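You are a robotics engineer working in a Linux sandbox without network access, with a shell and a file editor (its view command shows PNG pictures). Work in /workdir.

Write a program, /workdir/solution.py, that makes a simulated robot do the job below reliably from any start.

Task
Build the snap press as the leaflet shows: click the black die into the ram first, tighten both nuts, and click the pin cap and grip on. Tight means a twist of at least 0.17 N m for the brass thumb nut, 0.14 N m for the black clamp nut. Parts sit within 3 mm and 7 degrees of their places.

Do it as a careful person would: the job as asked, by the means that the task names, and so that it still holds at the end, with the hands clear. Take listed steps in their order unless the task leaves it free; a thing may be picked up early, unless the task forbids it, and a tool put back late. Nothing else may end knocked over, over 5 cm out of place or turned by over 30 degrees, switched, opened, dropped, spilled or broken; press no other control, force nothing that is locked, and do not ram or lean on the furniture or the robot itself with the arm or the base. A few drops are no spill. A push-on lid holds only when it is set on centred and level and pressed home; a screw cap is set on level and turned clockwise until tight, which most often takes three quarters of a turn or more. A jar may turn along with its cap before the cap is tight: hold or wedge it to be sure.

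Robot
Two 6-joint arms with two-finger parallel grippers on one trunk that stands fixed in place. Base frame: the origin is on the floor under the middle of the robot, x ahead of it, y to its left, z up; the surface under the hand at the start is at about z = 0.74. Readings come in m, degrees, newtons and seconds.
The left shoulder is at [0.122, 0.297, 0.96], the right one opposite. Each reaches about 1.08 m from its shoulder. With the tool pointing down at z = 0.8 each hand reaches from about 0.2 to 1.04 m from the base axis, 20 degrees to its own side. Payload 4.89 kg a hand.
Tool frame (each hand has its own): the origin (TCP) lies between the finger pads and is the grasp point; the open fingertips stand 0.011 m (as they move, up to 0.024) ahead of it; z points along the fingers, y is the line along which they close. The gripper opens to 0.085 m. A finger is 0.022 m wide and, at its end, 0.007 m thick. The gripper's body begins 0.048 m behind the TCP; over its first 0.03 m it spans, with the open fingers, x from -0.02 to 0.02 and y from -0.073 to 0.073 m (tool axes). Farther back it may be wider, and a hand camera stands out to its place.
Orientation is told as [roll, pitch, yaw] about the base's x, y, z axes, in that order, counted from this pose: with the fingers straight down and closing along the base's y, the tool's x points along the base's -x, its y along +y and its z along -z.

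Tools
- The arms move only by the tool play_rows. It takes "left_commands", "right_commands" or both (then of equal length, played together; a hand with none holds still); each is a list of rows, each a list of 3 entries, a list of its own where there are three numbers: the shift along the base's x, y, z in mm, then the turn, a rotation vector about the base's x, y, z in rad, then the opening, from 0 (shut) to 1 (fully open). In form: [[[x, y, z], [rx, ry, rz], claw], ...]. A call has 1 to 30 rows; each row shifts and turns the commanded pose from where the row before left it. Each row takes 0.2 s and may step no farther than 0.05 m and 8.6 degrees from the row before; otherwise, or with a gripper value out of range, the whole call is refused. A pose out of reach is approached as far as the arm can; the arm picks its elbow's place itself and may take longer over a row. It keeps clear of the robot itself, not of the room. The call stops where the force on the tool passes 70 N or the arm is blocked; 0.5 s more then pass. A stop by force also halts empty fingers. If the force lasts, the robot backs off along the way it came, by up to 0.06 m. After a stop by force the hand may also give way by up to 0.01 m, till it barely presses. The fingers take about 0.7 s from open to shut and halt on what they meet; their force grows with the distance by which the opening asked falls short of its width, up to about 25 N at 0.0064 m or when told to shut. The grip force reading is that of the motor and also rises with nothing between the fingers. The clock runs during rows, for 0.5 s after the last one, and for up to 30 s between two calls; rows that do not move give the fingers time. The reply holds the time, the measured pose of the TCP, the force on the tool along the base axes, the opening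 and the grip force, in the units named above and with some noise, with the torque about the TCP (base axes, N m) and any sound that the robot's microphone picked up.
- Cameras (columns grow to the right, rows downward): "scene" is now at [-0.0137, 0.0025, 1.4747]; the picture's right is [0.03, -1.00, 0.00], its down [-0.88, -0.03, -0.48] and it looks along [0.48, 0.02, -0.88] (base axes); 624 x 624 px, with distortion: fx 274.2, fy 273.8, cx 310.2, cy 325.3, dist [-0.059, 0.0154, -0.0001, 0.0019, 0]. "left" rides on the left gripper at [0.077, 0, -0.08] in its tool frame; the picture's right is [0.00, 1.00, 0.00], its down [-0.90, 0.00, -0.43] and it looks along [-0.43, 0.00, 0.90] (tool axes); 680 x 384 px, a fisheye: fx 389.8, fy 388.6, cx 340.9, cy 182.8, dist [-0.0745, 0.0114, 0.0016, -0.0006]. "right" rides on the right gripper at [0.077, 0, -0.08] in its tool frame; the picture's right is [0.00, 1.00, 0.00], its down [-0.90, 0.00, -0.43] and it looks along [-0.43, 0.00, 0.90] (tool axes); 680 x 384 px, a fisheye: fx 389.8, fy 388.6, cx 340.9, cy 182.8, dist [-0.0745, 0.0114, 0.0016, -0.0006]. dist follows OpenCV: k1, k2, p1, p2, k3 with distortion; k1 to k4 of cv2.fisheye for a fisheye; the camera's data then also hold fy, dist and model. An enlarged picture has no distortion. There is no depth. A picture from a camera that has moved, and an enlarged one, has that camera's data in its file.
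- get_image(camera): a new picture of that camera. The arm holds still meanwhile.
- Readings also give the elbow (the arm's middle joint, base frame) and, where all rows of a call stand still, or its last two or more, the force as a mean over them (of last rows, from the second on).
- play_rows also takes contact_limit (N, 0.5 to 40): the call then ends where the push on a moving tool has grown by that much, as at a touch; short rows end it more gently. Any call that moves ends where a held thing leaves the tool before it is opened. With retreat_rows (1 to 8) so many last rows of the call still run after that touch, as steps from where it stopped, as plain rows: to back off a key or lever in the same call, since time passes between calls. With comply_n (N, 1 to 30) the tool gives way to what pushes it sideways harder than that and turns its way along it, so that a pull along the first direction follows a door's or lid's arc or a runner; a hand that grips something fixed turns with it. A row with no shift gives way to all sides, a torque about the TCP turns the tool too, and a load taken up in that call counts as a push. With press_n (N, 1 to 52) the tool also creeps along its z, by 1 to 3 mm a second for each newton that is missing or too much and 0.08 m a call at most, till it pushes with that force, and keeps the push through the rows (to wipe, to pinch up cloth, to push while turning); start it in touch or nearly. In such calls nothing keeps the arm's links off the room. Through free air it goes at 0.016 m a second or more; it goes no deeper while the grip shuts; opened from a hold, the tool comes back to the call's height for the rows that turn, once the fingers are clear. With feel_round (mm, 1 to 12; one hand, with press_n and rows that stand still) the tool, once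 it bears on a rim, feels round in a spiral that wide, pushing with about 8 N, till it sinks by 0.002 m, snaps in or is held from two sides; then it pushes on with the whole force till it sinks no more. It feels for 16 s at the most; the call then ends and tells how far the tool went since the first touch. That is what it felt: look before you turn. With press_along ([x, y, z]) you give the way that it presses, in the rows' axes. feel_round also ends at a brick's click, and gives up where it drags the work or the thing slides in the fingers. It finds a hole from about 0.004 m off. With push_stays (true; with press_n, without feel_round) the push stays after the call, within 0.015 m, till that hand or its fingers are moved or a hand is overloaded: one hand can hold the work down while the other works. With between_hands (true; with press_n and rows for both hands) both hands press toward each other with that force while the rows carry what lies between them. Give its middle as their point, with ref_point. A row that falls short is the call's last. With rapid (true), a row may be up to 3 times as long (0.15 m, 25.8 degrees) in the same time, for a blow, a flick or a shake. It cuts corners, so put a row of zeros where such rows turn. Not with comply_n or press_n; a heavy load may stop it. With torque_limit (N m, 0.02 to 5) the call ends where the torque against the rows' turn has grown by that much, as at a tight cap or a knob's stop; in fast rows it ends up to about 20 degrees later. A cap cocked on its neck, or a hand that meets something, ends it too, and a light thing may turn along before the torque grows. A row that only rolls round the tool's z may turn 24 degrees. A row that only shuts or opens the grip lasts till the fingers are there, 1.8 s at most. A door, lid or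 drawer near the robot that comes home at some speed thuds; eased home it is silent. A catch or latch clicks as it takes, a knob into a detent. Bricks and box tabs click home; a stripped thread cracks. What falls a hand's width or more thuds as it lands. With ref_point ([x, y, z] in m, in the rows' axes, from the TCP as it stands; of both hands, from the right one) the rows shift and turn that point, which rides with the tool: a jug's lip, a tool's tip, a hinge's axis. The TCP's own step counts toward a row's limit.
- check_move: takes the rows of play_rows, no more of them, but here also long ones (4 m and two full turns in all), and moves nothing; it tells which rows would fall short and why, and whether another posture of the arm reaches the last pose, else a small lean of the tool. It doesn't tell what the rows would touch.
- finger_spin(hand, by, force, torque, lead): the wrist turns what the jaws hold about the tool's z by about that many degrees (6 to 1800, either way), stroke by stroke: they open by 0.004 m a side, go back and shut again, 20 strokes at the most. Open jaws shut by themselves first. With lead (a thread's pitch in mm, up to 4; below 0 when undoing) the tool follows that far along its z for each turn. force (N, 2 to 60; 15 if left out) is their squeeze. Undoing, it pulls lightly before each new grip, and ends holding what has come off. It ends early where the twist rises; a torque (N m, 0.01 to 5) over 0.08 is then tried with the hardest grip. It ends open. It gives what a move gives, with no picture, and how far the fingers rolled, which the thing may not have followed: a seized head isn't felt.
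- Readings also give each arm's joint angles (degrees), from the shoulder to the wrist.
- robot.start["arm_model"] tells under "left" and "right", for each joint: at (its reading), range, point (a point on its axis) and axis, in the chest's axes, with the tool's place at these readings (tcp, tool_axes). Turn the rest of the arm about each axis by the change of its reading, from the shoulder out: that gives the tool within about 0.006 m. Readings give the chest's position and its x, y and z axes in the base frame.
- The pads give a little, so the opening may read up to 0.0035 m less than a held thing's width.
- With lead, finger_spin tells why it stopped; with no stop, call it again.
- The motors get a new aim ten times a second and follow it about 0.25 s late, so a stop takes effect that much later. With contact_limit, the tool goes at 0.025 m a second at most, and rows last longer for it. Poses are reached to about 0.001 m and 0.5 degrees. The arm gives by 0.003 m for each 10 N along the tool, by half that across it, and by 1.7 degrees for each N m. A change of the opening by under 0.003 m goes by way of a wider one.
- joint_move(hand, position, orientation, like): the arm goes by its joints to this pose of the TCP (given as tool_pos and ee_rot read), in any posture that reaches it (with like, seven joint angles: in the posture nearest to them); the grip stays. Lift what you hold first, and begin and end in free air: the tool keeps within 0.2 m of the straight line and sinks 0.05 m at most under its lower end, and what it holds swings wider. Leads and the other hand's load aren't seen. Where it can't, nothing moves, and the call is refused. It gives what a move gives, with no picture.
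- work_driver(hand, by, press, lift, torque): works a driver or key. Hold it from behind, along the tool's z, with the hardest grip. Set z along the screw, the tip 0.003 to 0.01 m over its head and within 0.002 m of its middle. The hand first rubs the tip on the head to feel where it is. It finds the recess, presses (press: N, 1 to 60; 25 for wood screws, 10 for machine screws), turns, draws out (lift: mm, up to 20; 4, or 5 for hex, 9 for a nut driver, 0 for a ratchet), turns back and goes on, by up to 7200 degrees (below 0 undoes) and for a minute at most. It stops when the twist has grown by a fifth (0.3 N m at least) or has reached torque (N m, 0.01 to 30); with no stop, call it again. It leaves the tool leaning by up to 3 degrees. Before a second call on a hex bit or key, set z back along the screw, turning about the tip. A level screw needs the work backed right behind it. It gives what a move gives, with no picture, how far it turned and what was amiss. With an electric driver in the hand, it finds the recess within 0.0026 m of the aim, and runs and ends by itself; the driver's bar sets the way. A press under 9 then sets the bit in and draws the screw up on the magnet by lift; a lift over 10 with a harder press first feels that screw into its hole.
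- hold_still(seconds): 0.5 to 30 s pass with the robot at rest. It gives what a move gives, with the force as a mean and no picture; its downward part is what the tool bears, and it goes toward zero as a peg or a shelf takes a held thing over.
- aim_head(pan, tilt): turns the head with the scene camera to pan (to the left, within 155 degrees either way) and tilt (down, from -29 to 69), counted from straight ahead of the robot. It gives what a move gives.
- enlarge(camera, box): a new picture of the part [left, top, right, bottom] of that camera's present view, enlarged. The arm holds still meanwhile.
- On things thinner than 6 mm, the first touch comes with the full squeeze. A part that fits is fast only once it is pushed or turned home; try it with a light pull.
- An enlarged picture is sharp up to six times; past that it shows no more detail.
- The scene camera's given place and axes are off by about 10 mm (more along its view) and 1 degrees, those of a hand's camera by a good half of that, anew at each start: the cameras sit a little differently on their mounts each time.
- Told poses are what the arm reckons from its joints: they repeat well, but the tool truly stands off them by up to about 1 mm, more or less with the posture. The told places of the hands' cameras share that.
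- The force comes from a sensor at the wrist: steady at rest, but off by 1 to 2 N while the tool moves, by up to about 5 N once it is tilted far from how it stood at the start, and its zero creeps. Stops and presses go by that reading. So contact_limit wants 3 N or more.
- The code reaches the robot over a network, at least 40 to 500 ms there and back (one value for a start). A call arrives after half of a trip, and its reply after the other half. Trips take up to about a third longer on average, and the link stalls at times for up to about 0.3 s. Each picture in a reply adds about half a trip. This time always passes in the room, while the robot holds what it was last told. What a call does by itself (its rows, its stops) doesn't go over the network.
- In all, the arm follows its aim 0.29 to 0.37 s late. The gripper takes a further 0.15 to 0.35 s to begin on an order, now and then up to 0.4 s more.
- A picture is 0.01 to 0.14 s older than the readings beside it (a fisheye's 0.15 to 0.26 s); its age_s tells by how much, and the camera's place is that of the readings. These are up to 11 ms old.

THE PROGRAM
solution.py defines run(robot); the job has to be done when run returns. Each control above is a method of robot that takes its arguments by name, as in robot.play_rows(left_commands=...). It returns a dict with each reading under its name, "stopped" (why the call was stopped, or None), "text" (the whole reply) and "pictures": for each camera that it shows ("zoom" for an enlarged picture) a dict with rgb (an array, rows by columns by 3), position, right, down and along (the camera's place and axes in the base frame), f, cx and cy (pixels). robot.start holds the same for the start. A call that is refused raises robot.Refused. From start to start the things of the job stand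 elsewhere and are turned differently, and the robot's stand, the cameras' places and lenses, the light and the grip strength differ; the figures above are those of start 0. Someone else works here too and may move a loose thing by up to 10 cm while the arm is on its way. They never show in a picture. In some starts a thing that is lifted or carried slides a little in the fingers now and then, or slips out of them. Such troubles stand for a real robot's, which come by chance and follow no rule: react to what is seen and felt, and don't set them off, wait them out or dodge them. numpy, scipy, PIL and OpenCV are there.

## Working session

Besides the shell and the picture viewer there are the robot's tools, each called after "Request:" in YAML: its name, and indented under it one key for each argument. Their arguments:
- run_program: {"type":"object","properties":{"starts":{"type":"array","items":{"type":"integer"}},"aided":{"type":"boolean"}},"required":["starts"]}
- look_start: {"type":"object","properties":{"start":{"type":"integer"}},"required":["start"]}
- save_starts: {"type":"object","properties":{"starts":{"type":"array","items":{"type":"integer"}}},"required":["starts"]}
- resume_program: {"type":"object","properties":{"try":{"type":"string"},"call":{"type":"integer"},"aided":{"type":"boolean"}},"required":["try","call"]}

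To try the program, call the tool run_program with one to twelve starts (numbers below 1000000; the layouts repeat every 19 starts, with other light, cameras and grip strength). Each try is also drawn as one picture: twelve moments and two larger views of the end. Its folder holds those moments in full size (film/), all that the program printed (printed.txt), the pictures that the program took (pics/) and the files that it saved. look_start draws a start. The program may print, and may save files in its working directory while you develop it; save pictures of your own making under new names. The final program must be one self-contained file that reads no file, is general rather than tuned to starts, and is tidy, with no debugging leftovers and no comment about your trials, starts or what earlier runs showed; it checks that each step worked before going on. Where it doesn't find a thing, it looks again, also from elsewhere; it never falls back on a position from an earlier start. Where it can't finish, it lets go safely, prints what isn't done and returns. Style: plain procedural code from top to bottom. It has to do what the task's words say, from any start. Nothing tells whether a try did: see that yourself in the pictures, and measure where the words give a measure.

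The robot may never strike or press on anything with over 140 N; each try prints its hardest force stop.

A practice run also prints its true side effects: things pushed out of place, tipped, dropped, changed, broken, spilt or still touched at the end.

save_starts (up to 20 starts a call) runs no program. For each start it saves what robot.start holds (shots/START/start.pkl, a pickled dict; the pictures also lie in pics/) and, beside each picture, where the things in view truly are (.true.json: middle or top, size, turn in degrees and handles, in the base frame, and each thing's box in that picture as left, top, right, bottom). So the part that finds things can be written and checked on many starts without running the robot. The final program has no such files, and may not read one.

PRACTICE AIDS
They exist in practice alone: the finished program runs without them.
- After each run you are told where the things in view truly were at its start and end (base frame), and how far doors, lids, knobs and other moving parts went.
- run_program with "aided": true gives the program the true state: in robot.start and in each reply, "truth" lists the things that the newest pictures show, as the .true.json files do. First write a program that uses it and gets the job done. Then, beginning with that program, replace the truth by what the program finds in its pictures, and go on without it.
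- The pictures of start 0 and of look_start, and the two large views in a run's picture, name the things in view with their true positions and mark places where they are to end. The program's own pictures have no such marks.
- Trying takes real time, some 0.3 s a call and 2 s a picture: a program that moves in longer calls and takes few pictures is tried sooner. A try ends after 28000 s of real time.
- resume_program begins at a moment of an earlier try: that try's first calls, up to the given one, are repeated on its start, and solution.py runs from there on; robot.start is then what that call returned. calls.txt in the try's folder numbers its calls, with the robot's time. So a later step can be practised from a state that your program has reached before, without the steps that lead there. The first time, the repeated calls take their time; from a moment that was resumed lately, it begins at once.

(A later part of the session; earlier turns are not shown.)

```bash
cd /workdir && cat src/30_vision.py src/40_arm.py
```

```text
# ---------------------------------------------------------------- cameras and edges

def project(view, points):
    q = (np.asarray(points, float) - view["T"][:3, 3]) @ view["T"][:3, :3]
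    depth = np.maximum(q[..., 2], 1e-3)
    x, y = q[..., 0] / depth, q[..., 1] / depth
    k = view["dist"]
    if view["model"] == "fisheye":
        r = np.hypot(x, y) + 1e-12
        t = np.arctan(r)
        s = t * (1 + k[0] * t ** 2 + k[1] * t ** 4 + k[2] * t ** 6 + k[3] * t ** 8) / r
        x, y = x * s, y * s
    elif view["model"] == "radial":
        r2 = np.minimum(x * x + y * y, 4)
        s = 1 + k[0] * r2 + k[1] * r2 ** 2 + k[4] * r2 ** 3
        x, y = x * s + 2 * k[2] * x * y + k[3] * (r2 + 2 * x * x), y * s + k[2] * (r2 + 2 * y * y) + 2 * k[3] * x * y
    uv = np.stack([view["f"] * x + view["cx"], view["fy"] * y + view["cy"]], -1)
    return np.where(q[..., 2:] > 1, uv, -1e4).clip(-1e4, 1e4)


def spot_at(view, uv, height):
    """The point at that height that shows at the pixel uv of an enlarged picture."""
    ray = view["T"][:3, :3] @ [(uv[0] - view["cx"]) / view["f"], (uv[1] - view["cy"]) / view["fy"], 1]
    return view["T"][:3, 3] + ray * (height - view["T"][2, 3]) / min(ray[2], -0.05)


def pixels_per_mm(view, point):
    ray = unit(point - view["T"][:3, 3])
    side = unit(np.cross(ray, view["T"][:3, 1]))
    return np.sqrt(abs(np.linalg.det(project(view, point + np.array([side, np.cross(ray, side)])) - project(view, point))))


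def inside(view, uv, margin=0):
    h, w = view["rgb"].shape[:2]
    return (uv[..., 0] >= margin) & (uv[..., 0] <= w - 1 - margin) & (uv[..., 1] >= margin) & (uv[..., 1] <= h - 1 - margin)


def sample(image, uv):
    uv = uv.astype(np.float32)
    return cv2.remap(image, uv[..., 0], uv[..., 1], cv2.INTER_LINEAR, borderMode=cv2.BORDER_REPLICATE)


def hidden(points, eye, tri):
    """Which of the points lie behind any of the triangles, seen from the eye."""
    a, b, c = tri[:, 0] - eye, tri[:, 1] - eye, tri[:, 2] - eye
    normal = np.cross(b - a, c - a)
    reach = (normal * a).sum(1)
    front = reach < 0
    a, b, c, normal, reach = a[front], b[front], c[front], normal[front], reach[front]
    far = np.linalg.norm(points - eye, axis=1)
    ray = (points - eye) / far[:, None]
    hit = (ray @ np.cross(a, b).T < 0) & (ray @ np.cross(b, c).T < 0) & (ray @ np.cross(c, a).T < 0)
    return (hit & ((ray @ normal.T) * (far[:, None] - 0.7) < reach)).any(1)


def outline(shape, T, view, screens=None, most=260, rough=False):
    """Indices of the shape's edge points that show in the view; screens are triangles of things in the way."""
    eye = apply(inv(T), view["T"][:3, 3])
    ray = unit(eye - shape["point"])
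    f1, f2 = (ray * shape["n1"]).sum(1), (ray * shape["n2"]).sum(1)
    index = np.flatnonzero(((f1 > 0) != (f2 > 0)) | (shape["sharp"] & (f1 > 0.02)))
    index = index[np.abs((ray[index] * shape["tangent"][index]).sum(1)) < 0.97]
    index = index[inside(view, project(view, apply(T, shape["point"][index])), 4)]
    if len(index) > most:
        index = index[np.linspace(0, len(index) - 1, most).astype(int)]
    if not rough:
        index = index[~hidden(shape["point"][index], eye, shape["tri"])]
    if screens is not None and len(screens):
        index = index[~hidden(apply(T, shape["point"][index]), view["T"][:3, 3], screens)]
    return index


def across(shape, T, view, index):
    """Where edge points fall in the view, the direction across the edge there, and the pixels to a mm."""
    points = apply(T, shape["point"][index])
    uv = project(view, points)
    along = project(view, points + 0.1 * shape["tangent"][index] @ T[:3, :3].T) - uv
    return uv, unit(along)[:, ::-1] * [-1, 1], np.percentile(np.linalg.norm(along, axis=1), 75) * 10


def silhouette(view, shape, T):
    mask = np.zeros(view["rgb"].shape[:2], np.uint8)
    for triangle in project(view, apply(T, shape["tri"])):
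        if triangle.min() > -9e3:
            cv2.fillConvexPoly(mask, np.rint(triangle * 8).astype(np.int32), 1, shift=3)
    return mask


def softened(view, halvings):
    """The view's picture, evened in contrast, blurred and halved so many times."""
    levels = view["soft"]
    if not levels:
        levels.append(cv2.GaussianBlur(np.sqrt(view["rgb"].astype(np.float32) + 8), (0, 0), 0.9))
    while len(levels) <= halvings:
        levels.append(cv2.pyrDown(levels[-1]))
    return levels[halvings]


def edginess(view, uv, normal, offsets, blur, line=False):
    """How strong an edge (or a bright line) of the right direction is, at the offsets across each point."""
    halvings = int(np.clip(np.log2(max(blur, 1) * 1.33), 0, 3))
    at = (uv[:, None] + offsets[None, :, None] * normal[:, None]) / 2 ** halvings
    tangent = normal[:, ::-1] * [-1, 1]
    read = lambda i, j: sample(softened(view, halvings), at + (i * normal + j * tangent)[:, None])
    if line:
        left, middle, right = ((read(i, -1.5) + read(i, 0) + read(i, 1.5)).sum(2) for i in (-2.2, 0, 2.2))
        return 0.3 * np.maximum(2 * middle - left - right - 0.6 * abs(left - right), 0)
    a, b, c, d = (read(i, j) for i in (0.8, -0.8) for j in (0.8, -0.8))
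    return 0.8 * np.maximum(np.linalg.norm(a + b - c - d, axis=2) - np.linalg.norm(a - b + c - d, axis=2), 0)


def match(view, uv, normal, reach, scale, line):
    """For each point the best edge within about reach mm across it: its offset in pixels and a weight."""
    reach = max(reach * scale, 1.1)
    step = 0.6 if line else max(0.5, reach / 10)
    offsets = np.arange(-int(1.5 * reach / step + 2), int(1.5 * reach / step + 2) + 1) * step
    e = edginess(view, uv, normal, offsets, scale / 2.5 if line else reach / 6, line)
    mid = e[:, 1:-1]
    worth = ((mid > e[:, :-2]) & (mid >= e[:, 2:])) * mid ** 2 / (mid ** 2 + EDGE ** 2)
    best = (worth * np.sqrt(np.sqrt(mid)) * np.exp(-0.8 * (offsets[1:-1] / reach) ** 2)).argmax(1)
    rows = np.arange(len(uv))
    low, top, high = e[rows, best], e[rows, best + 1], e[rows, best + 2]
    fine = np.clip(0.5 * (low - high) / np.minimum(low - 2 * top + high, -1e-6), -0.5, 0.5)
    return offsets[best + 1] + fine * step, worth[rows, best]


def adjust(staged, spread, reaches, x=None, most=260):
    """The numbers x, likely within their spreads, that lay the edges of staged(x) on those in the pictures.

    staged(x) is a list of (view, shape, pose, screens). The edges are sought within each reach in turn.
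    """
    spread = np.array(spread, float)
    x = np.zeros(len(spread)) if x is None else x
    for reach in reaches:
        probes = [staged(x + 1e-3 * e) for e in np.diag(spread)]
        slopes, gaps, weights = [np.zeros((0, len(x)))], [[]], [[]]
        for k, (view, shape, T, screens) in enumerate(staged(x)):
            index = outline(shape, T, view, screens, most)
            if len(index) > 3:
                uv, normal, scale = across(shape, T, view, index)
                gap, weight = match(view, uv, normal, reach, scale, "line" in shape)
                moved = np.array([project(p[k][0], apply(p[k][2], shape["point"][index])) for p in probes])
                slopes.append(((moved - uv) * normal).sum(2).T * 1e3 / scale)
                gaps.append(gap / scale)
                weights.append(weight)
        J, gap, weight = np.vstack(slopes), np.concatenate(gaps), np.concatenate(weights) / max(0.5, reach / 2) ** 2
        step = np.zeros(len(x))
        for width in (1, 0.7, 0.5, 0.4, 0.4):
            w = weight / (1 + ((gap - J @ step) / (width * reach)) ** 2) ** 2
            step = np.linalg.solve(J.T @ (J * w[:, None]) + np.eye(len(x)), J.T @ (w * gap) - x / spread)
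        x = x + step * spread
    return x


def support(view, shape, T, screens=None, within=0.3):
    """For each edge point in sight, from 0 to 1, how surely the picture shows an edge there."""
    index = outline(shape, T, view, screens, 400)
    if len(index) < 4:
        return np.zeros(1)
    uv, normal, scale = across(shape, T, view, index)
    gap, weight = match(view, uv, normal, 2 * within, scale, "line" in shape)
    return weight * np.exp(-0.5 * (gap / max(within * scale, 0.7)) ** 2)


def plan_view(views, low, high, scale):
    """One picture, straight down from the camera that took the views, of a rectangle in the press's axes."""
    P, eye = S["press"], apply(inv(S["press"]), views[0]["T"][:3, 3])
    y, x = np.meshgrid(np.arange(high[1], low[1], -1 / scale), np.arange(high[0], low[0], -1 / scale))
    ground = apply(P, np.stack([x, y, 0 * x], -1))
    rgb, best = np.zeros(x.shape + (3,), np.uint8), np.full(x.shape, -1.0)
    for view in views:
        uv = project(view, ground)
        worth = np.where(inside(view, uv, 1), np.minimum(uv, np.array(view["rgb"].shape[1::-1]) - uv).min(2) * view["f"] ** 2, -2)
        rgb[worth > best] = sample(view["rgb"], uv)[worth > best]
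        best = np.maximum(best, worth)
    return dict(camera=views[0]["camera"], rgb=rgb, soft=[], model=None, dist=None, T=P @ pose(eye, np.array([-Y, -X, -Z]).T),
                f=scale * eye[2], fy=scale * eye[2], cx=scale * (high[1] - eye[1]), cy=scale * (high[0] - eye[0]))


def cropped(view, uv, half, zoom):
    """The square of the view within half pixels of uv, scaled by zoom."""
    size, corner = int(2 * half * zoom) + 1, np.asarray(uv) - half
    rgb = cv2.getRectSubPix(view["rgb"], (2 * int(half) + 9,) * 2, (float(uv[0]), float(uv[1])))
    rgb = cv2.GaussianBlur(rgb, (0, 0), 0.4 / zoom) if zoom < 0.8 else rgb
    start = (int(half) + 4 - half) * zoom
    rgb = cv2.warpAffine(rgb, np.array([[zoom, 0, -start], [0, zoom, -start]]), (size, size))
    return dict(view, rgb=rgb, soft=[], f=view["f"] * zoom, fy=view["fy"] * zoom,
                cx=(view["cx"] - corner[0]) * zoom, cy=(view["cy"] - corner[1]) * zoom)


def hue(view, colour):
    """From 0 to 1 for each pixel, how much it has the colour of that name; the green of the board sets the white."""
    rgb = cv2.GaussianBlur(view["rgb"].astype(np.float32), (0, 0), 0.8) * (MAT / S["mat"][view["camera"]]).astype(np.float32)
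    r, g, b = np.moveaxis(np.log(rgb + 6), 2, 0)
    red, blue, light = r - g, b - g, g - np.log(MAT[1] + 6)
    ramp = lambda v, low, high: ((v - low) / (high - low)).clip(0, 1)
    neutral = ramp(blue, -0.19, -0.11) * ramp(blue, 0.16, 0.09) * ramp(red, -0.16, -0.09) * ramp(red, 0.2, 0.12)
    if colour == "ground":
        return ramp(blue, -0.55, -0.45) * ramp(blue, -0.08, -0.15) * ramp(abs(red), 0.4, 0.32) * ramp(light, -1.1, -0.8)
    if colour == "steel":
        return neutral * ramp(light, -1.1, -0.8)
    if colour == "black":
        return np.maximum(neutral * ramp(light, -0.2, -0.45), ramp(light, -0.9, -1.2) * ramp(abs(blue), 0.5, 0.35) * ramp(blue, 0.25, 0.1) * ramp(red, 0.5, 0.3))
    if colour == "blue":
        return ramp(blue, 0.05, 0.16) * ramp(red, -0.05, -0.2)
    if colour == "red":
        return ramp(red, 0.5, 0.8)
    return ramp(blue, -0.47, -0.65) * ramp(red, 0.8, 0.6)


def scan(view, shape, colour, points, poses, middle, size, window):
    """For each pose, how well the shape fits at best when it is slid in the picture by up to window mm, and that slide."""
    scale = pixels_per_mm(view, middle)
    zoom = min(26 / size / scale, 1.5)
    small = cropped(view, project(view, middle), (1.6 * size + window) * scale + 4, zoom)
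    picture = np.sqrt(small["rgb"].astype(np.float32) + 8)
    du, dv = (cv2.Sobel(picture, -1, *d) / 4 for d in ((1, 0), (0, 1)))
    e = np.array([np.linalg.norm(du * np.cos(a) + dv * np.sin(a), axis=2) for a in np.arange(8) * np.pi / 8])
    e = np.maximum(e - np.roll(e, 4, 0), 0) ** 2
    maps = [cv2.GaussianBlur(cv2.dilate(m / (m + 0.5), np.ones((3, 3))), (0, 0), 0.7) for m in e] + [hue(small, colour)]
    maps, side = np.array(maps, np.float32).ravel(), len(picture)
    steps = np.arange(-int(window * scale * zoom / 2), int(window * scale * zoom / 2) + 1) * 2
    slides = np.stack(np.meshgrid(steps, steps), -1).reshape(-1, 2)
    found = []
    for T in poses:
        index = outline(shape, T, small, most=90, rough=True)
        if len(index) > 5:
            uv, normal, _ = across(shape, T, small, index)
            way = np.rint(np.arctan2(normal[:, 1], normal[:, 0]) * 8 / np.pi).astype(int) % 8
            body = np.unique(np.rint(project(small, apply(T, points)) / 5).astype(int) @ [5, 5 * side]) + 8 * side ** 2
            edge, body = (maps.take(at[:, None] + slides @ [1, side], mode="clip") for at in (np.rint(uv).astype(int) @ [1, side] + way * side ** 2, body))
            score = edge.mean(0) + (0.15 if colour == "steel" else 0.5) * (body - 0.5).sum(0) / np.sqrt(50 * len(body))
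            found.append((score.max(), T, slides[score.argmax()] / zoom))
    return sorted(found, key=lambda f: -f[0])
# ---------------------------------------------------------------- the arms and the room they need

def arm_sizes(model, chest):
    point, axis = np.array(model["point"]) * 1000, np.array(model["axis"])
    span = lambda i, j: np.linalg.norm(np.cross(point[j] - point[i], axis[1]))
    return dict(base=point[0] + chest, aside=abs((point[5] - point[0]) @ axis[1]), upper=span(1, 3), fore=span(3, 4),
                wrist=np.linalg.norm(point[6] - point[5] - axis[6] * ((point[6] - point[5]) @ axis[6])),
                tool=abs((np.array(model["tcp"]) * 1000 - point[5]) @ axis[6]))


def posture(hand, T):
    """For tool poses (..., 4, 4): how many degrees the joints have to spare, the last joint's angle, and balls along the arm."""
    arm, mirror = S["arm"][hand], np.array([1, -SIDE[hand], 1])
    x, z = T[..., :3, 0] * mirror, T[..., :3, 2] * mirror
    w = (T[..., :3, 3] - arm["base"]) * mirror - arm["tool"] * z
    far = np.hypot(w[..., 0], w[..., 1])
    pan = np.arctan2(w[..., 1], w[..., 0]) - np.arcsin(np.minimum(arm["aside"] / far, 1))
    out = np.stack([np.cos(pan), np.sin(pan), 0 * pan], -1)
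    n = np.cross(Z, out)
    a = unit(np.cross(n, z))
    w1 = w + arm["wrist"] * a - arm["aside"] * n
    reach = np.linalg.norm(w1, axis=-1)
    elbow = np.arccos(np.clip((reach ** 2 - arm["upper"] ** 2 - arm["fore"] ** 2) / (2 * arm["upper"] * arm["fore"]), -1, 1))
    lift = np.arctan2((w1 * out).sum(-1), w1[..., 2]) - np.arctan2(arm["fore"] * np.sin(elbow), arm["upper"] + arm["fore"] * np.cos(elbow))
    last = np.degrees(np.arctan2((np.cross(a, x) * z).sum(-1), (a * x).sum(-1)))
    spare = np.min([np.degrees(elbow) - 16, 160 - np.degrees(elbow), 172 - abs(last), 70 - abs(np.degrees(np.arcsin((z * n).sum(-1)))),
                    (far - arm["aside"] - 25) / 2, np.degrees(lift) + 60], axis=0)
    bend = arm["upper"] * (np.sin(lift)[..., None] * out + np.cos(lift)[..., None] * Z)
    balls = np.stack([w + 55 * z, w, w + 50 * a, w + 100 * a, w1 + 65 * n, w1, 0.85 * w1 + 0.15 * bend, 0.7 * w1 + 0.3 * bend], -2)
    balls = balls * mirror + arm["base"]
    trunk = np.hypot(balls[..., 0], balls[..., 1]).min(-1) - 135
    return np.minimum(spare, trunk / 2), last, balls


def tip(opening):
    """How far the fingertips stand ahead of the TCP."""
    return np.sqrt(57.15 ** 2 - (opening / 2 - 5.1) ** 2) - 32.6


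def gripper(opening):
    """Boxes (low, high corners) round the half of the gripper with y > 0; the first one is the pad."""
    g, t = opening / 2, tip(opening)
    return np.array([[[-11, g, t - 37.5], [11, g + 7, t]], [[-9.5, g, t - 34], [9.5, g + 14, t - 6]],
                     [[-14, g, t - 42], [14, g + 17, t - 33]], [[-17, g, t - 56], [17, min(g + 39, 77), t - 41]],
                     [[-20, min(g, 12), -50], [20, min(g + 48, 77), t - 55]], [[-20, 0, -96], [20, min(g + 58, 75), -48]],
                     [[-38, 0, -150], [38, 38, -100]], [[-57, 0, -122], [-28, 18, -80]], [[38, 0, -130], [64, 10, -108]],
                     [[60, 0, -118], [101, 22, -81]]])


def finger_mesh(hand, T):
    """Triangles round the fingers with the tool at T, to tell what they hide."""
    boxes = gripper(max(opening_of(hand), S["width"][hand]) + 0.4)[:6]
    sides = [box(low[0], high[0], *sorted(side * np.array([low[1], high[1]])), low[2], high[2]) for low, high in boxes for side in (1, -1)]
    return apply(T, join(*sides)["tri"])


def corners(low, high):
    return np.stack([np.where([i & 1, i & 2, i & 4], high, low) for i in range(8)], -2).reshape(-1, 3)


def box_gap(points, low, high):
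    """The least distance from any of the points to any of the boxes."""
    if not len(points):
        return 99.0
    gap = np.maximum(np.maximum(low[:, None] - points, points - high[:, None]), 0)
    return np.sqrt(np.einsum("bpi,bpi->bp", gap, gap).min())


def floor(points, rim=1):
    """The height of the board, or of the table beside it, under the points."""
    local = apply(inv(S["press"]), points)
    return S["press"][2, 3] - 9.0 * ((abs(local[..., 0] + 30) > 140 + rim) | (abs(local[..., 1]) > 430 + rim))


def headroom(T, opening, count):
    """How far the gripper's first count boxes, or all but its pads, are above the board or table, for tool poses (..., 4, 4)."""
    boxes = gripper(opening)[:count] if count else gripper(opening)[1:]
    points = corners(boxes[:, 0], boxes[:, 1])
    points = np.vstack([points, points * [1, -1, 1]]) @ np.swapaxes(T[..., :3, :3], -1, -2) + T[..., None, :3, 3]
    return (points[..., 2] - floor(points)).min(-1)


def obstacles(*but):
    """Points on everything that stands on the table, but for the named parts."""
    clouds = [apply(S["press"], S["fixed"])] + [apply(T, S["paper"]) for T in S["leaflets"]] + S["strays"]
    return np.vstack(clouds + [apply(T, PARTS[name]["cloud"]) for name, T in S["at"].items() if name not in but])


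def clearance(hand, T, opening, cloud, load=None):
    """The least gap between the cloud and the gripper, the wrist and a load given as (part's name, its pose in the tool)."""
    local = apply(inv(T), cloud)
    local = local[(np.abs(local - [20, 0, -55]) < [115, 110, 130]).all(1)]
    local[:, 1] = np.abs(local[:, 1])
    boxes = gripper(opening)
    gap = box_gap(local, boxes[:, 0], boxes[:, 1])
    balls = posture(hand, T)[2]
    tall = cloud[cloud[:, 2] > balls[:, 2].min() - 95][::3]
    gap = min(gap, box_gap(tall, balls, balls) - 62 if len(tall) else 99, balls[:, 2].min() - S["press"][2, 3] - 62)
    if load:
        shape, P = PARTS[load[0]], T @ load[1]
        lowest = apply(P, corners(shape["low"], shape["high"]))[:, 2].min() - S["press"][2, 3]
        gap = min(gap, lowest, box_gap(apply(inv(P), cloud), shape["low"][None], shape["high"][None]))
    return gap


# ---------------------------------------------------------------- moving

def order(name, **arguments):
    reply = getattr(S["robot"], name)(**arguments)
    if "left_tool_pos" in reply:
        S["reading"] = reply
    return reply


def tool(hand):
    roll_pitch_yaw = Rotation.from_euler("xyz", S["reading"][hand + "_ee_rot"], degrees=True)
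    return pose(np.array(S["reading"][hand + "_tool_pos"]) * 1000, roll_pitch_yaw.as_matrix() @ DOWN)


def opening_of(hand):
    return S["reading"][hand + "_opening"] * 1000


def force_on(hand):
    return np.array(S["reading"].get(hand + "_mean force", S["reading"][hand + "_ft_force"]), float)


def rows_along(hand, path, stride=np.inf, twist=np.inf):
    rows, last = [], S["aim"][hand]
    for T in path:
        shift, spin = T[:3, 3] - last[:3, 3], rotvec(T[:3, :3] @ last[:3, :3].T)
        n = int(max(np.linalg.norm(shift) / stride, np.degrees(np.linalg.norm(spin)) / twist)) + 1
        rows += [[(shift / n).tolist(), (spin / n).tolist(), S["claw"][hand] / 85]] * n
        last = T
    return rows


def play(hand, path, stride=45, twist=8.4, **options):
    """Moves the tool through the poses; returns the last reply."""
    rows = rows_along(hand, path, stride, twist)
    for i in range(0, len(rows), 30):
        reply = order("play_rows", **{hand + "_commands": rows[i:i + 30]}, **options)
        if reply["stopped"]:
            break
    S["aim"][hand] = path[-1]
    off = inv(path[-1]) @ tool(hand)
    if reply["stopped"] or "press_n" in options or np.linalg.norm(off[:3, 3]) > 4 or np.linalg.norm(rotvec(off[:3, :3])) > 0.03:
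        S["aim"][hand] = tool(hand)
    return reply


def set_claw(hand, opening):
    S["claw"][hand] = float(np.clip(opening, 0, 85))
    return play(hand, [S["aim"][hand]])


def settle(hand, goal):
    """Brings the measured pose of the tool to the goal, from close by."""
    for _ in range(3):
        now = tool(hand)
        step = np.r_[goal[:3, 3] - now[:3, 3], rotvec(goal[:3, :3] @ now[:3, :3].T)]
        if np.linalg.norm(step[:3]) < 0.35 and np.linalg.norm(step[3:]) < 0.005:
            break
        play(hand, [nudged(S["aim"][hand], step)] * 2, stride=12, twist=4)


def between(hand, A, B, long_way, bowed):
    """Poses from A to B, with the tool's lean and its turn about the vertical changing evenly."""
    lean = [rotvec(swing(-Z, T[:3, 2])) for T in (A, B)]
    yaw = [heading(-Rotation.from_rotvec(-v).apply(T[:3, 0])) for v, T in zip(lean, (A, B))]
    sweep = wrap(yaw[1] - yaw[0])
    sweep -= 360 * np.sign(sweep) * long_way
    base = S["arm"][hand]["base"]
    a, b = A[:3, 3] - base, B[:3, 3] - base
    n = int(max(np.linalg.norm(b - a) / 30, abs(sweep) / 16, np.degrees(np.linalg.norm(lean[1] - lean[0])) / 8)) + 1
    path = []
    for s in np.arange(1, n + 1) / n:
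        place = a + s * (b - a)
        if bowed:
            far = (1 - s) * np.hypot(*a[:2]) + s * np.hypot(*b[:2])
            place = far * level(heading(a) + s * wrap(heading(b) - heading(a))) + place[2] * Z
        path.append(pose(base + place, Rotation.from_rotvec(lean[0] + s * (lean[1] - lean[0])).as_matrix() @ turn(Z, yaw[0] + s * sweep) @ DOWN))
    return path


def reachable(hand, path):
    """Asks the robot whether the arm gets along the path without meeting the robot itself."""
    kept = [path[i] for i in np.unique(np.linspace(len(path) - 1, 0, min(len(path), 24)).astype(int))]
    try:
        return "fall short" not in order("check_move", **{hand + "_commands": rows_along(hand, kept)})["text"]
    except S["robot"].Refused:
        return False


def routes(hand, goal, cloud):
    """Clear ways from here to the goal, the lowest first: up, across and down."""
    start, load = S["aim"][hand], S["held"][hand]
    opening = max(S["claw"][hand], opening_of(hand))
    for height in np.arange(max(start[2, 3], goal[2, 3]), S["press"][2, 3] + 420, 22):
        A, B = shifted(start, (height - start[2, 3]) * Z), shifted(goal, (height - goal[2, 3]) * Z)
        up = [shifted(start, h * Z) for h in np.arange(height - start[2, 3], 0.01, -30)[::-1]]
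        down = [shifted(goal, h * Z) for h in np.arange(0, height - goal[2, 3] - 0.01, 30)[::-1]]
        margin = 14 if up or down else min(14, clearance(hand, A, opening, cloud, load) - 1, clearance(hand, B, opening, cloud, load) - 1)
        for long_way, bowed in ((0, 0), (1, 0), (0, 1), (1, 1)):
            over = between(hand, A, B, long_way, bowed)
            spare, last, _ = posture(hand, np.array([start] + up + over + down))
            if spare[1:].min() < min(-2, spare[0] - 1) or np.abs(np.diff(last)).max() > 90:
                continue
            if all(clearance(hand, T, opening, cloud, load) >= max(margin, 3) for T in [A] + over) \
                    and all(clearance(hand, T, opening, cloud) > 0.5 for T in up + down):
                yield up + [A] * bool(up) + over + [B] * bool(down) + down
                break


def travel(hand, goal, *but):
    """Takes the hand to the goal, clear of everything but the named parts; False if there is no way."""
    load = S["held"][hand]
    cloud = obstacles(*but, *(load[:1] if load else ()))
    for _, path in zip(range(3), routes(hand, goal, cloud)):
        if reachable(hand, path):
            reply = play(hand, path + [goal], stride=32 if load else 45)
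            if reply["stopped"] or np.linalg.norm(tool(hand)[:3, 3] - goal[:3, 3]) > 6:
                raise RuntimeError(f"the {hand} hand stopped on its way: {reply['stopped']}")
            return True
    return False


def waiting_pose(hand, aside=430):
    return pose([440, SIDE[hand] * aside, S["press"][2, 3] + 340], DOWN)


def go(hand, goal, *but):
    """As travel, if need be by way of the hand's waiting place; it fails where there is no way."""
    if not travel(hand, goal, *but) and not (travel(hand, waiting_pose(hand, 300), *but) and travel(hand, goal, *but)):
        raise RuntimeError(f"the {hand} hand finds no clear way")


def park(hand):
    """Takes a hand out of the way of the other one and of the scene camera."""
    goal = waiting_pose(hand, 470 + max(0, SIDE[hand] * S["press"][1, 3]))
    if np.linalg.norm(tool(hand)[:3, 3] - goal[:3, 3]) > 20:
        go(hand, goal)


# ---------------------------------------------------------------- taking pictures

def told_pose(picture):
    u, _, v = np.linalg.svd(np.array([picture["right"], picture["down"], picture["along"]], float).T)
    return pose(np.array(picture["position"], float) * 1000, u @ v)


def view_of(camera, picture):
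    """A picture with its camera's corrected pose and, for a hand's camera, the pose of the tool."""
    told = told_pose(picture)
    view = dict(camera=camera, rgb=picture["rgb"], told=told, T=told @ S["fix"][camera], soft=[], model=picture.get("model"),
                dist=picture.get("dist"), f=picture["f"], fy=picture.get("fy", picture["f"]), cx=picture["cx"] - 0.5, cy=picture["cy"] - 0.5)
    if camera in HANDS:
        view["tool"] = told @ inv(S["mount"][camera])
    return view


def whole_view(camera):
    S["lens"][camera] = view_of(camera, order("get_image", camera=camera)["pictures"][camera])
    return dict(S["lens"][camera], soft=[])


def lens_at(camera, T=None):
    """The camera's whole view, without a new picture, as it is now or with the tool at T."""
    told = S["lens"][camera]["told"] if camera == "scene" else (tool(camera) if T is None else T) @ S["mount"][camera]
    return dict(S["lens"][camera], T=told @ S["fix"][camera])


def close_view(camera, points, margin=8):
    """An enlarged picture that takes in the points."""
    lens = lens_at(camera)
    h, w = lens["rgb"].shape[:2]
    uv = project(lens, points).clip(0, [w, h])
    half = np.clip(np.ptp(uv, axis=0).max() / 2 + margin, w / 12, h / 2)
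    u, v = ((uv.min(0) + uv.max(0)) / 2).clip(half, [w - half, h - half])
    reply = order("enlarge", camera=camera, box=[int(u - half), int(v - half), int(u - half) + int(2 * half), int(v - half) + int(2 * half)])
    return view_of(camera, reply["pictures"]["zoom"])


def viewpoint(hand, target, distance, yaw, slant):
    """The tool pose from which its camera looks at the target, heading yaw, slant degrees off the vertical."""
    mount = S["mount"][hand]
    R = turn(Z, yaw) @ turn(Y, angle(mount[:3, 2], Z) - slant) @ DOWN
    return pose(target - R @ (mount[:3, 3] + distance * mount[:3, 2]), R)


def begin(robot):
    start = robot.start
    S.clear()
    S.update(robot=robot, reading=start, at={}, strays=[], leaflets=[], mat={}, held=dict.fromkeys(HANDS), width=dict.fromkeys(HANDS, 0),
             press=pose([500, 0, TABLE + 9]), grasps={}, shunned={}, busy=None,
             fix={camera: np.eye(4) for camera in HANDS + ("scene",)})
    S["aim"] = {hand: tool(hand) for hand in HANDS}
    S["claw"] = {hand: min(opening_of(hand), 85) for hand in HANDS}
    S["arm"] = {hand: arm_sizes(start["arm_model"][hand], np.array(start["chest position"]) * 1000) for hand in HANDS}
    S["mount"] = {hand: inv(tool(hand)) @ told_pose(start["pictures"][hand]) for hand in HANDS}
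    S["lens"] = {camera: view_of(camera, picture) for camera, picture in start["pictures"].items()}
    rim = BOARD["point"][BOARD["point"][:, 2] > -0.1][::2]
    S["paper"] = surface(LEAFLET, 14)
    S["fixed"] = np.vstack([surface(FRAME, 3.5), surface(FITTINGS, 3.0), rim])
```

```bash
cd /workdir && cat src/50_survey.py src/55_find.py
```

```text
# ---------------------------------------------------------------- where the board and the cameras really are

def tint(view, points):
    """The middling colour at those of the points that the view takes in."""
    uv = project(view, points)
    return np.median(sample(view["rgb"], uv[inside(view, uv)][None])[0], axis=0)


def mat_points():
    x, y = np.meshgrid(np.arange(-160, 101, 17), np.arange(-420, 421, 17))
    return apply(S["press"], np.stack([x, y, 0 * x], -1)[abs(y) > 75])


def fixtures(view, P, lines=True):
    things = np.vstack([FRAME["tri"], FITTINGS["tri"]])
    return [(view, FRAME, P, None), (view, FITTINGS, P, apply(P, FRAME["tri"])),
            (view, GRID if lines else BOARD, P, apply(P, things))]


def refixed(view, fix):
    return dict(view, T=view["told"] @ fix)


def find_board(view):
    """The rough pose of the press, from the green of its board."""
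    best, start = (-np.inf, None), S["press"]
    for yaw in range(-30, 31, 2):
        P = pose(start[:3, 3], turn(Z, yaw))
        x, y = np.meshgrid(np.arange(-500, 501, 5.0), np.arange(-850, 851, 5.0))
        r, g, b = np.moveaxis(np.log(sample(view["rgb"], project(view, apply(P, np.stack([x, y, 0 * x], -1)))) + 6.0), 2, 0)
        green = (g - r).clip(-0.3, 0.45)
        inner, outer = cv2.blur(green, (57, 173)), cv2.blur(green, (65, 181))
        score = (inner - (outer * 65 * 181 - inner * 57 * 173) / (65 * 181 - 57 * 173))[86:-86, 28:-28]
        at = np.unravel_index(score.argmax(), score.shape)
        if score[at] > best[0]:
            best = score[at], P @ pose([x[86:, 28:][at] + 30, y[86:, 28:][at], 0])
    if best[0] < 0.1:
        raise RuntimeError("the kit's board is not in sight")
    return best[1]


def align_scene(views, reaches, lines):
    """Corrects the scene camera's pose by the board and the frame; returns the corrected views."""
    fix, aim = S["fix"]["scene"], pose(apply(inv(views[0]["told"] @ S["fix"]["scene"]), S["press"][:3, 3]))
    fixed = lambda x: fix @ nudged(aim, x) @ inv(aim)
    x = adjust(lambda x: [item for view in views for item in fixtures(refixed(view, fixed(x)), S["press"], lines)],
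               [15, 15, 20, 0.03, 0.03, 0.03], reaches)
    S["fix"]["scene"] = fixed(x)
    return [refixed(view, fixed(x)) for view in views]


def find_leaflet(view):
    """The pose of the leaflet that stands behind the board, from its white face; None if none shows."""
    P = S["press"]
    paper = (hue(view, "steel") > 0.3) | (view["rgb"].min(2) > 235)
    paper = cv2.morphologyEx(paper.astype(np.uint8), cv2.MORPH_OPEN, np.ones((3, 3)))
    paper = cv2.morphologyEx(paper, cv2.MORPH_CLOSE, np.ones((25, 25))).astype(np.float32)
    y, up = np.meshgrid(np.arange(-250, 251, 10.0) + 5, np.arange(-35, 100, 10.0))
    face = np.stack([up * np.where(up > 0, 97 / 265, 1), y, up.clip(0)], -1).reshape(-1, 3)
    sign = np.where((abs(y) < 210) & (up > 0), 1.0, -1.0).ravel()
    guesses = [P @ pose([x, side, -9], turn(Z, yaw)) for x in range(115, 260, 8) for side in range(-200, 201, 10) for yaw in range(-24, 25, 3)]
    scores = (sample(paper, project(view, np.array([apply(T, face) for T in guesses]))) - 0.5) @ sign / len(sign)
    if scores.max() < 0.2:
        return None
    moved = lambda x: nudged(guesses[scores.argmax()], [x[0], x[1], 0, 0, 0, x[2]] * np.ones(6))
    return moved(adjust(lambda x: [(view, LEAFLET, moved(x), apply(P, FRAME["tri"]))], [8, 8, 0.05], (6, 4, 2)))


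def move_world(P):
    """Takes P as the press's pose, and everything that was found beside the press along with it."""
    change = P @ inv(S["press"])
    told = S["lens"]["scene"]["told"]
    S["fix"]["scene"] = inv(told) @ change @ told @ S["fix"]["scene"]
    S.update(press=P, at={name: change @ T for name, T in S["at"].items()}, leaflets=[change @ T for T in S["leaflets"]],
             strays=[apply(change, cloud) for cloud in S["strays"]])


def align_hands(views, board_known):
    """Finds how the hands' cameras sit on their mounts, and where the press stands, from views of the frame and the board's lines."""
    P, centre, fix = S["press"], apply(S["press"], [0, 0, 15]), dict(S["fix"])
    press = lambda x: nudged(P, np.r_[x[:3], 0, 0, x[3]])
    fixes = lambda x: {hand: nudged(fix[hand], x[4 + 6 * i:10 + 6 * i]) for i, hand in enumerate(HANDS)}
    spread = np.array(([0.3, 0.3, 0.3, 0.001] if board_known else [20, 20, 5, 0.03]) + [5, 5, 12, 0.012, 0.012, 0.012] * 2)
    seen = []
    for view in views:
        if inside(view, project(view, centre), 40):
            _, _, slide = scan(view, FRAME, "blue", S["fixed"][np.abs(S["fixed"][:, 1]) < 61], [P], centre, 60, 55)[0]
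            seen.append((view, project(view, centre) + slide))
    misses = lambda x: np.concatenate([x / spread] + [
        (project(refixed(view, fixes(x)[view["camera"]]), apply(press(x), [0, 0, 15])) - uv) / 3 for view, uv in seen])
    x = least_squares(misses, np.zeros(16), x_scale=spread, loss="soft_l1").x
    for reaches, lines in (((10, 7, 5), False), ((5, 3, 2, 1.5, 1, 1), True)):
        staged = lambda x: [item for view in views for item in fixtures(refixed(view, fixes(x)[view["camera"]]), press(x), lines)]
        x = adjust(staged, spread, reaches, x, 400)
    move_world(press(x))
    S["fix"].update(fixes(x))
    return min(np.concatenate([support(*item, 0.6) for item in fixtures(refixed(view, S["fix"][view["camera"]]), S["press"])[::2]]).mean()
               for view in views)


# ---------------------------------------------------------------- finding parts

def middle(name, T):
    return apply(T, PARTS[name]["centre"])


def grounded(name, T, eye):
    """T slid along the line of sight till the part rests on the board or table."""
    ray = middle(name, T) - eye
    for _ in range(2):
        points = apply(T, PARTS[name]["skin"])
        least, most = ((points[:, 2] - floor(points, rim)).min() for rim in (3, -3))
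        T = shifted(T, -ray * (max(least, 0) + min(most, 0)) / ray[2])
    return T


def may_lean(name, T):
    """Whether the part lies over the board's edge or against one of its fittings."""
    points = apply(T, PARTS[name]["skin"])
    heights = np.r_[floor(points, 3), floor(points, -3)]
    low, high = points.min(0)[None], points.max(0)[None]
    return np.ptp(heights) > 1 or box_gap(apply(S["press"], S["fixed"][S["fixed"][:, 2] > 3]), low, high) < 4


def nearest_rest(name, T):
    """The least rotation that would lay the part in one of its resting poses."""
    down = -T[2, :3]
    ways = PARTS[name]["rests"]
    if PARTS[name]["spins"]:
        ways = [turn(Z, heading(down)) @ way for way in ways]
    return swing(T[:3, :3] @ min(ways, key=lambda way: angle(way, down)), -Z)


def fit(views, name, T, spread, reaches, screens=None):
    """The pose near T that fits the views best; spread is how far off T may be, in mm and degrees about the base's axes."""
    centre = pose(middle(name, T))
    moved = lambda x: nudged(centre, x) @ inv(centre) @ T
    spread = np.r_[spread[:3], np.radians(spread[3:])]
    return moved(adjust(lambda x: [(view, PARTS[name]["shape"], moved(x), screens) for view in views], spread, reaches))


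def likeness(view, name, T, screens=None, loose=False):
    """About 1 where the picture shows the part at T, and under 0.5 where it does not."""
    info, centre = PARTS[name], middle(name, T)
    scale = pixels_per_mm(view, centre)
    edges = support(view, info["shape"], T, screens, 0.3 + 0.35 / scale + 0.3 * (name == "spring")).mean()
    small = cropped(view, project(view, centre), (1.4 * info["size"] + 6) * scale, min(1, 45 / info["size"] / scale))
    body, colour = silhouette(small, info["shape"], T), hue(small, info["colour"])
    free = np.ones_like(body) if screens is None else 1 - silhouette(small, dict(tri=screens), np.eye(4))
    halo = (cv2.dilate(body, np.ones((11, 11))) - cv2.dilate(body, np.ones((3, 3)))) * free
    filled, spilt, clear = ((c * mask).sum() / (mask.sum() + 1) for c, mask in ((colour, body * free), (colour, halo), (hue(small, "ground"), halo)))
    shown = inside(view, project(view, apply(T, info["skin"]))).mean()
    score = edges + 0.4 * (min(filled * (2.5 if info["colour"] == "steel" else 1.2), 1) - 1.5 * spilt) - loose * max(0.45 - clear, 0)
    return score * min(shown + 0.15, 1)


def identify(view, name, uv, window, screens=None, guess=None):
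    """The likeness and the pose of the best fit of a loose part near the pixel uv."""
    info, eye = PARTS[name], view["T"][:3, 3]
    centred = lambda R, at: grounded(name, pose(spot_at(view, at, S["press"][2, 3]) - R @ info["centre"], R), eye)
    kinds = [[centred(turn(Z, yaw) @ swing(down, -Z), uv) for yaw in
              ([0] if info["spins"] and abs(down[2]) > 0.99 else range(0, 360, 12 if info["spins"] else 8))] for down in info["rests"]]
    if info["spins"] and any(may_lean(name, T) for kind in kinds for T in kind[::6]):
        kinds.append([centred(turn(Z, yaw) @ turn(Y, tilt), uv) for tilt in (20, 42, 65, 115, 140) for yaw in range(0, 360, 24)])
    kind_of = {id(T): k for k, kind in enumerate(kinds) for T in kind}
    ranked = scan(view, info["shape"], info["colour"], info["cloud"], sum(kinds, []), middle(name, kinds[0][0]), info["size"], window)
    tried, best = [], (-1, None)
    if guess is not None and ranked:
        ranked.append((ranked[0][0], guess, project(view, middle(name, guess)) - uv))
    for rough, T, slide in ranked:
        kind, axes = kind_of.get(id(T), -1), T[:3, 2:3] if info["spins"] else T[:3, :3]
        alike = [other for k, other in tried if k == kind]
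        if rough > ranked[0][0] - 0.2 and len(alike) < 3 - (len(tried) > 4) * 2 and all(np.abs(axes - other).max() > 0.3 for other in alike):
            tried.append((kind, axes))
            T = centred(T[:3, :3], uv + slide)
            lean = 15 if kind == len(info["rests"]) else 7 if kind < 0 or may_lean(name, T) else 0.2
            coarse = max(info["size"] / 11, 2)
            for reaches in ((coarse, coarse, coarse * 0.6), (coarse * 0.6, 1, 0.8, 0.6)):
                T = grounded(name, fit([view], name, T, [5, 5, 0.3, lean, lean, 10], reaches, screens), eye)
            tilt = np.degrees(np.linalg.norm(rotvec(nearest_rest(name, T))))
            best = max(best, (likeness(view, name, T, screens, True) - min(tilt, 10) * 0.008, T), key=lambda b: b[0])
    return best


def blobs(view, colour, known):
    """The middles, in pixels, and the areas, in square mm, of the patches of a colour outside the known mask."""
    scale = pixels_per_mm(view, spot_at(view, np.array(view["rgb"].shape[1::-1]) / 2, S["press"][2, 3]))
    disc = lambda mm: cv2.getStructuringElement(cv2.MORPH_ELLIPSE, (int(mm * scale) | 1,) * 2)
    mask = (hue(view, colour) > 0.5).astype(np.uint8) * (1 - cv2.dilate(known, disc(4)))
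    if colour == "steel":
        mask = cv2.morphologyEx(mask, cv2.MORPH_CLOSE, disc(2.5))
    mask = cv2.morphologyEx(cv2.morphologyEx(mask, cv2.MORPH_OPEN, disc(3.5)), cv2.MORPH_CLOSE, disc(7))
    _, _, stats, middles = cv2.connectedComponentsWithStats(mask)
    return [(uv, area / scale ** 2) for uv, area in zip(middles[1:], stats[1:, 4]) if area > 30 * scale ** 2]


def search(view, names, screens=None):
    """Looks for the named parts in an enlarged picture; returns the pose of each that it finds."""
    things = [(FRAME, S["press"]), (FITTINGS, S["press"])] + [(LEAFLET, T) for T in S["leaflets"]]
    things += [(PARTS[name]["shape"], T) for name, T in S["at"].items() if name not in names]
    things += [(dict(tri=screens), np.eye(4))] * (screens is not None)
    known, found = np.max([silhouette(view, *thing) for thing in things], axis=0), {}
    for colour in sorted({PARTS[name]["colour"] for name in names}):
        kin, spots = [name for name in names if PARTS[name]["colour"] == colour], blobs(view, colour, known)
        scores, poses = np.zeros((len(kin), len(spots))), {}
        for i, j in np.ndindex(scores.shape):
            info, (uv, area) = PARTS[kin[i]], spots[j]
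            share = area / np.sort(info["high"] - info["low"])[1:].prod()
            if (0.02 if colour == "steel" else 0.1) < share < 3.5:
                window = info["size"] * (0.9 if colour == "steel" or share < 0.35 else 0.45)
                scores[i, j], poses[i, j] = identify(view, kin[i], uv, window, screens)
        for i, j in sorted(zip(*linear_sum_assignment(scores * (scores > 0.68), maximize=True)), key=lambda ij: -scores[ij]):
            if scores[i, j] > 0.68 and not any(overlap(kin[i], poses[i, j], *other) for other in found.items()):
                found[kin[i]] = poses[i, j]
                S.setdefault("scores", {})[kin[i]] = scores[i, j]
    return found


def overlap(name, T, other, U):
    """Whether two parts at these poses would take up the same room."""
    near = lambda a, A, b, B: np.linalg.norm(apply(A, PARTS[a]["cloud"]) - middle(b, B), axis=1).min() < 12
    return near(name, T, other, U) or near(other, U, name, T)


def screens_for(view, *but):
    """The triangles of all that may hide something in the view: the frame, the fingers and every part but the named ones."""
    things = [(FRAME, S["press"]), (FITTINGS, S["press"])] + [(PARTS[name]["shape"], T) for name, T in S["at"].items() if name not in but]
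    tri = [apply(T, shape["tri"]) for shape, T in things]
    if view["camera"] in HANDS:
        load = S["held"][view["camera"]]
        tri.append(finger_mesh(view["camera"], view["tool"]))
        if load and load[0] not in but:
            tri.append(apply(view["tool"] @ load[1], PARTS[load[0]]["shape"]["tri"]))
    tri = np.vstack(tri)
    uv = project(view, tri)
    return tri[(uv.max(1) > 0).all(1) & (uv.min(1) < view["rgb"].shape[1::-1]).all(1)]


def scene_tiles():
    """Enlarged pictures from the scene camera that cover the board and the table around it."""
    return [close_view("scene", apply(S["press"], corners([x - 150, y - 145, 0], [x + 150, y + 145, 40])), 2)
            for x in (-140, 160) for y in (420, 140, -140, -420)]


def take_stock(view, names):
    """Looks for the named parts in a view, twice, as one part may hide another; returns those not found."""
    for _ in range(2):
        found = search(view, names, screens_for(view, *names)) if names else {}
        S["at"].update(found)
        names = [name for name in names if name not in found]
        if not found:
            break
    return names


def view_from_above(hand, target, distance, slants=(8, 20, 32)):
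    """Takes the hand's camera to some place over the target; False where it reaches none."""
    natural = heading(target - S["arm"][hand]["base"])
    for slant in slants:
        for yaw in (0, 45, -45, 90, -90, 135, -135):
            T = viewpoint(hand, target, distance, natural + yaw, slant)
            if posture(hand, T)[0] > 3 and clearance(hand, T, 85, obstacles()) > 25 and travel(hand, T):
                return True
    return False


def wide_view(hand):
    return close_view(hand, apply(tool(hand), corners([-200, -200, 81], [200, 200, 81])))


def seek(names):
    """Finds the named parts anew: with the scene camera, then with each hand's camera from several places."""
    for name in names:
        S["at"].pop(name, None)
    free = [hand for hand in HANDS if not S["held"][hand]]
    for hand in free:
        park(hand)
    names = take_stock(plan_view(scene_tiles(), [-285, -560], [300, 560], 1.6), names)
    for x, y in ((-170, 350), (-170, 90), (90, 350), (90, 130), (-60, 540), (-60, 230)):
        for hand in free:
            if names and view_from_above(hand, apply(S["press"], [x, SIDE[hand] * y, 0]), 360):
                set_claw(hand, 85)
                names = take_stock(wide_view(hand), names)
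                park(hand)
    if names:
        raise RuntimeError("not found: " + ", ".join(names))


def survey():
    """Finds the board, the leaflet and every part, and how the three cameras really sit."""
    for hand in HANDS:
        park(hand)
    order("aim_head", pan=0, tilt=56)
    S["press"] = find_board(whole_view("scene"))
    sight = S["press"][:3, 3] - S["lens"]["scene"]["T"][:3, 3]
    order("aim_head", pan=float(heading(sight)), tilt=float(90 - angle(sight, -Z)))
    view = whole_view("scene")
    S["press"] = find_board(view)
    for depth in (0, 30, -30):
        S["fix"]["scene"] = pose([0, 0, depth])
        view, = align_scene([view], (20, 14, 10, 7, 5, 4, 3), False)
        tiles = align_scene(scene_tiles(), (5, 3, 2, 1), True)
        if np.concatenate([support(*fixtures(tile, S["press"])[2], 0.6) for tile in tiles]).mean() > 0.6:
            break
    else:
        raise RuntimeError("the board does not look as it should")
    plan = plan_view(tiles, [-285, -560], [300, 560], 1.6)
    S["mat"]["scene"] = tint(plan, mat_points())
    S["leaflets"] = [T for T in [find_leaflet(plan)] if T is not None]
    S["at"] = {name: S["press"] @ T for name, T in CRADLED.items()}
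    missing = take_stock(plan, [name for name in PARTS if name not in CRADLED and name != "ram with die"])
    views = []
    for hand in HANDS:
        set_claw(hand, 85)
        for y, yaw, slant, distance in ((110, 0, 8, 400), (50, -80, 25, 340), (40, 0, 45, 330), (50, 80, 22, 340)):
            if travel(hand, viewpoint(hand, apply(S["press"], [-40, SIDE[hand] * y, 0]), distance, SIDE[hand] * yaw, slant)):
                views.append(wide_view(hand))
                S["mat"].setdefault(hand, tint(views[-1], mat_points()))
        park(hand)
    if len(S["mat"]) < 3 or align_hands(views, False) < 0.25:
        raise RuntimeError("the hands' cameras do not make out the frame")
    if missing:
        seek(missing)
```

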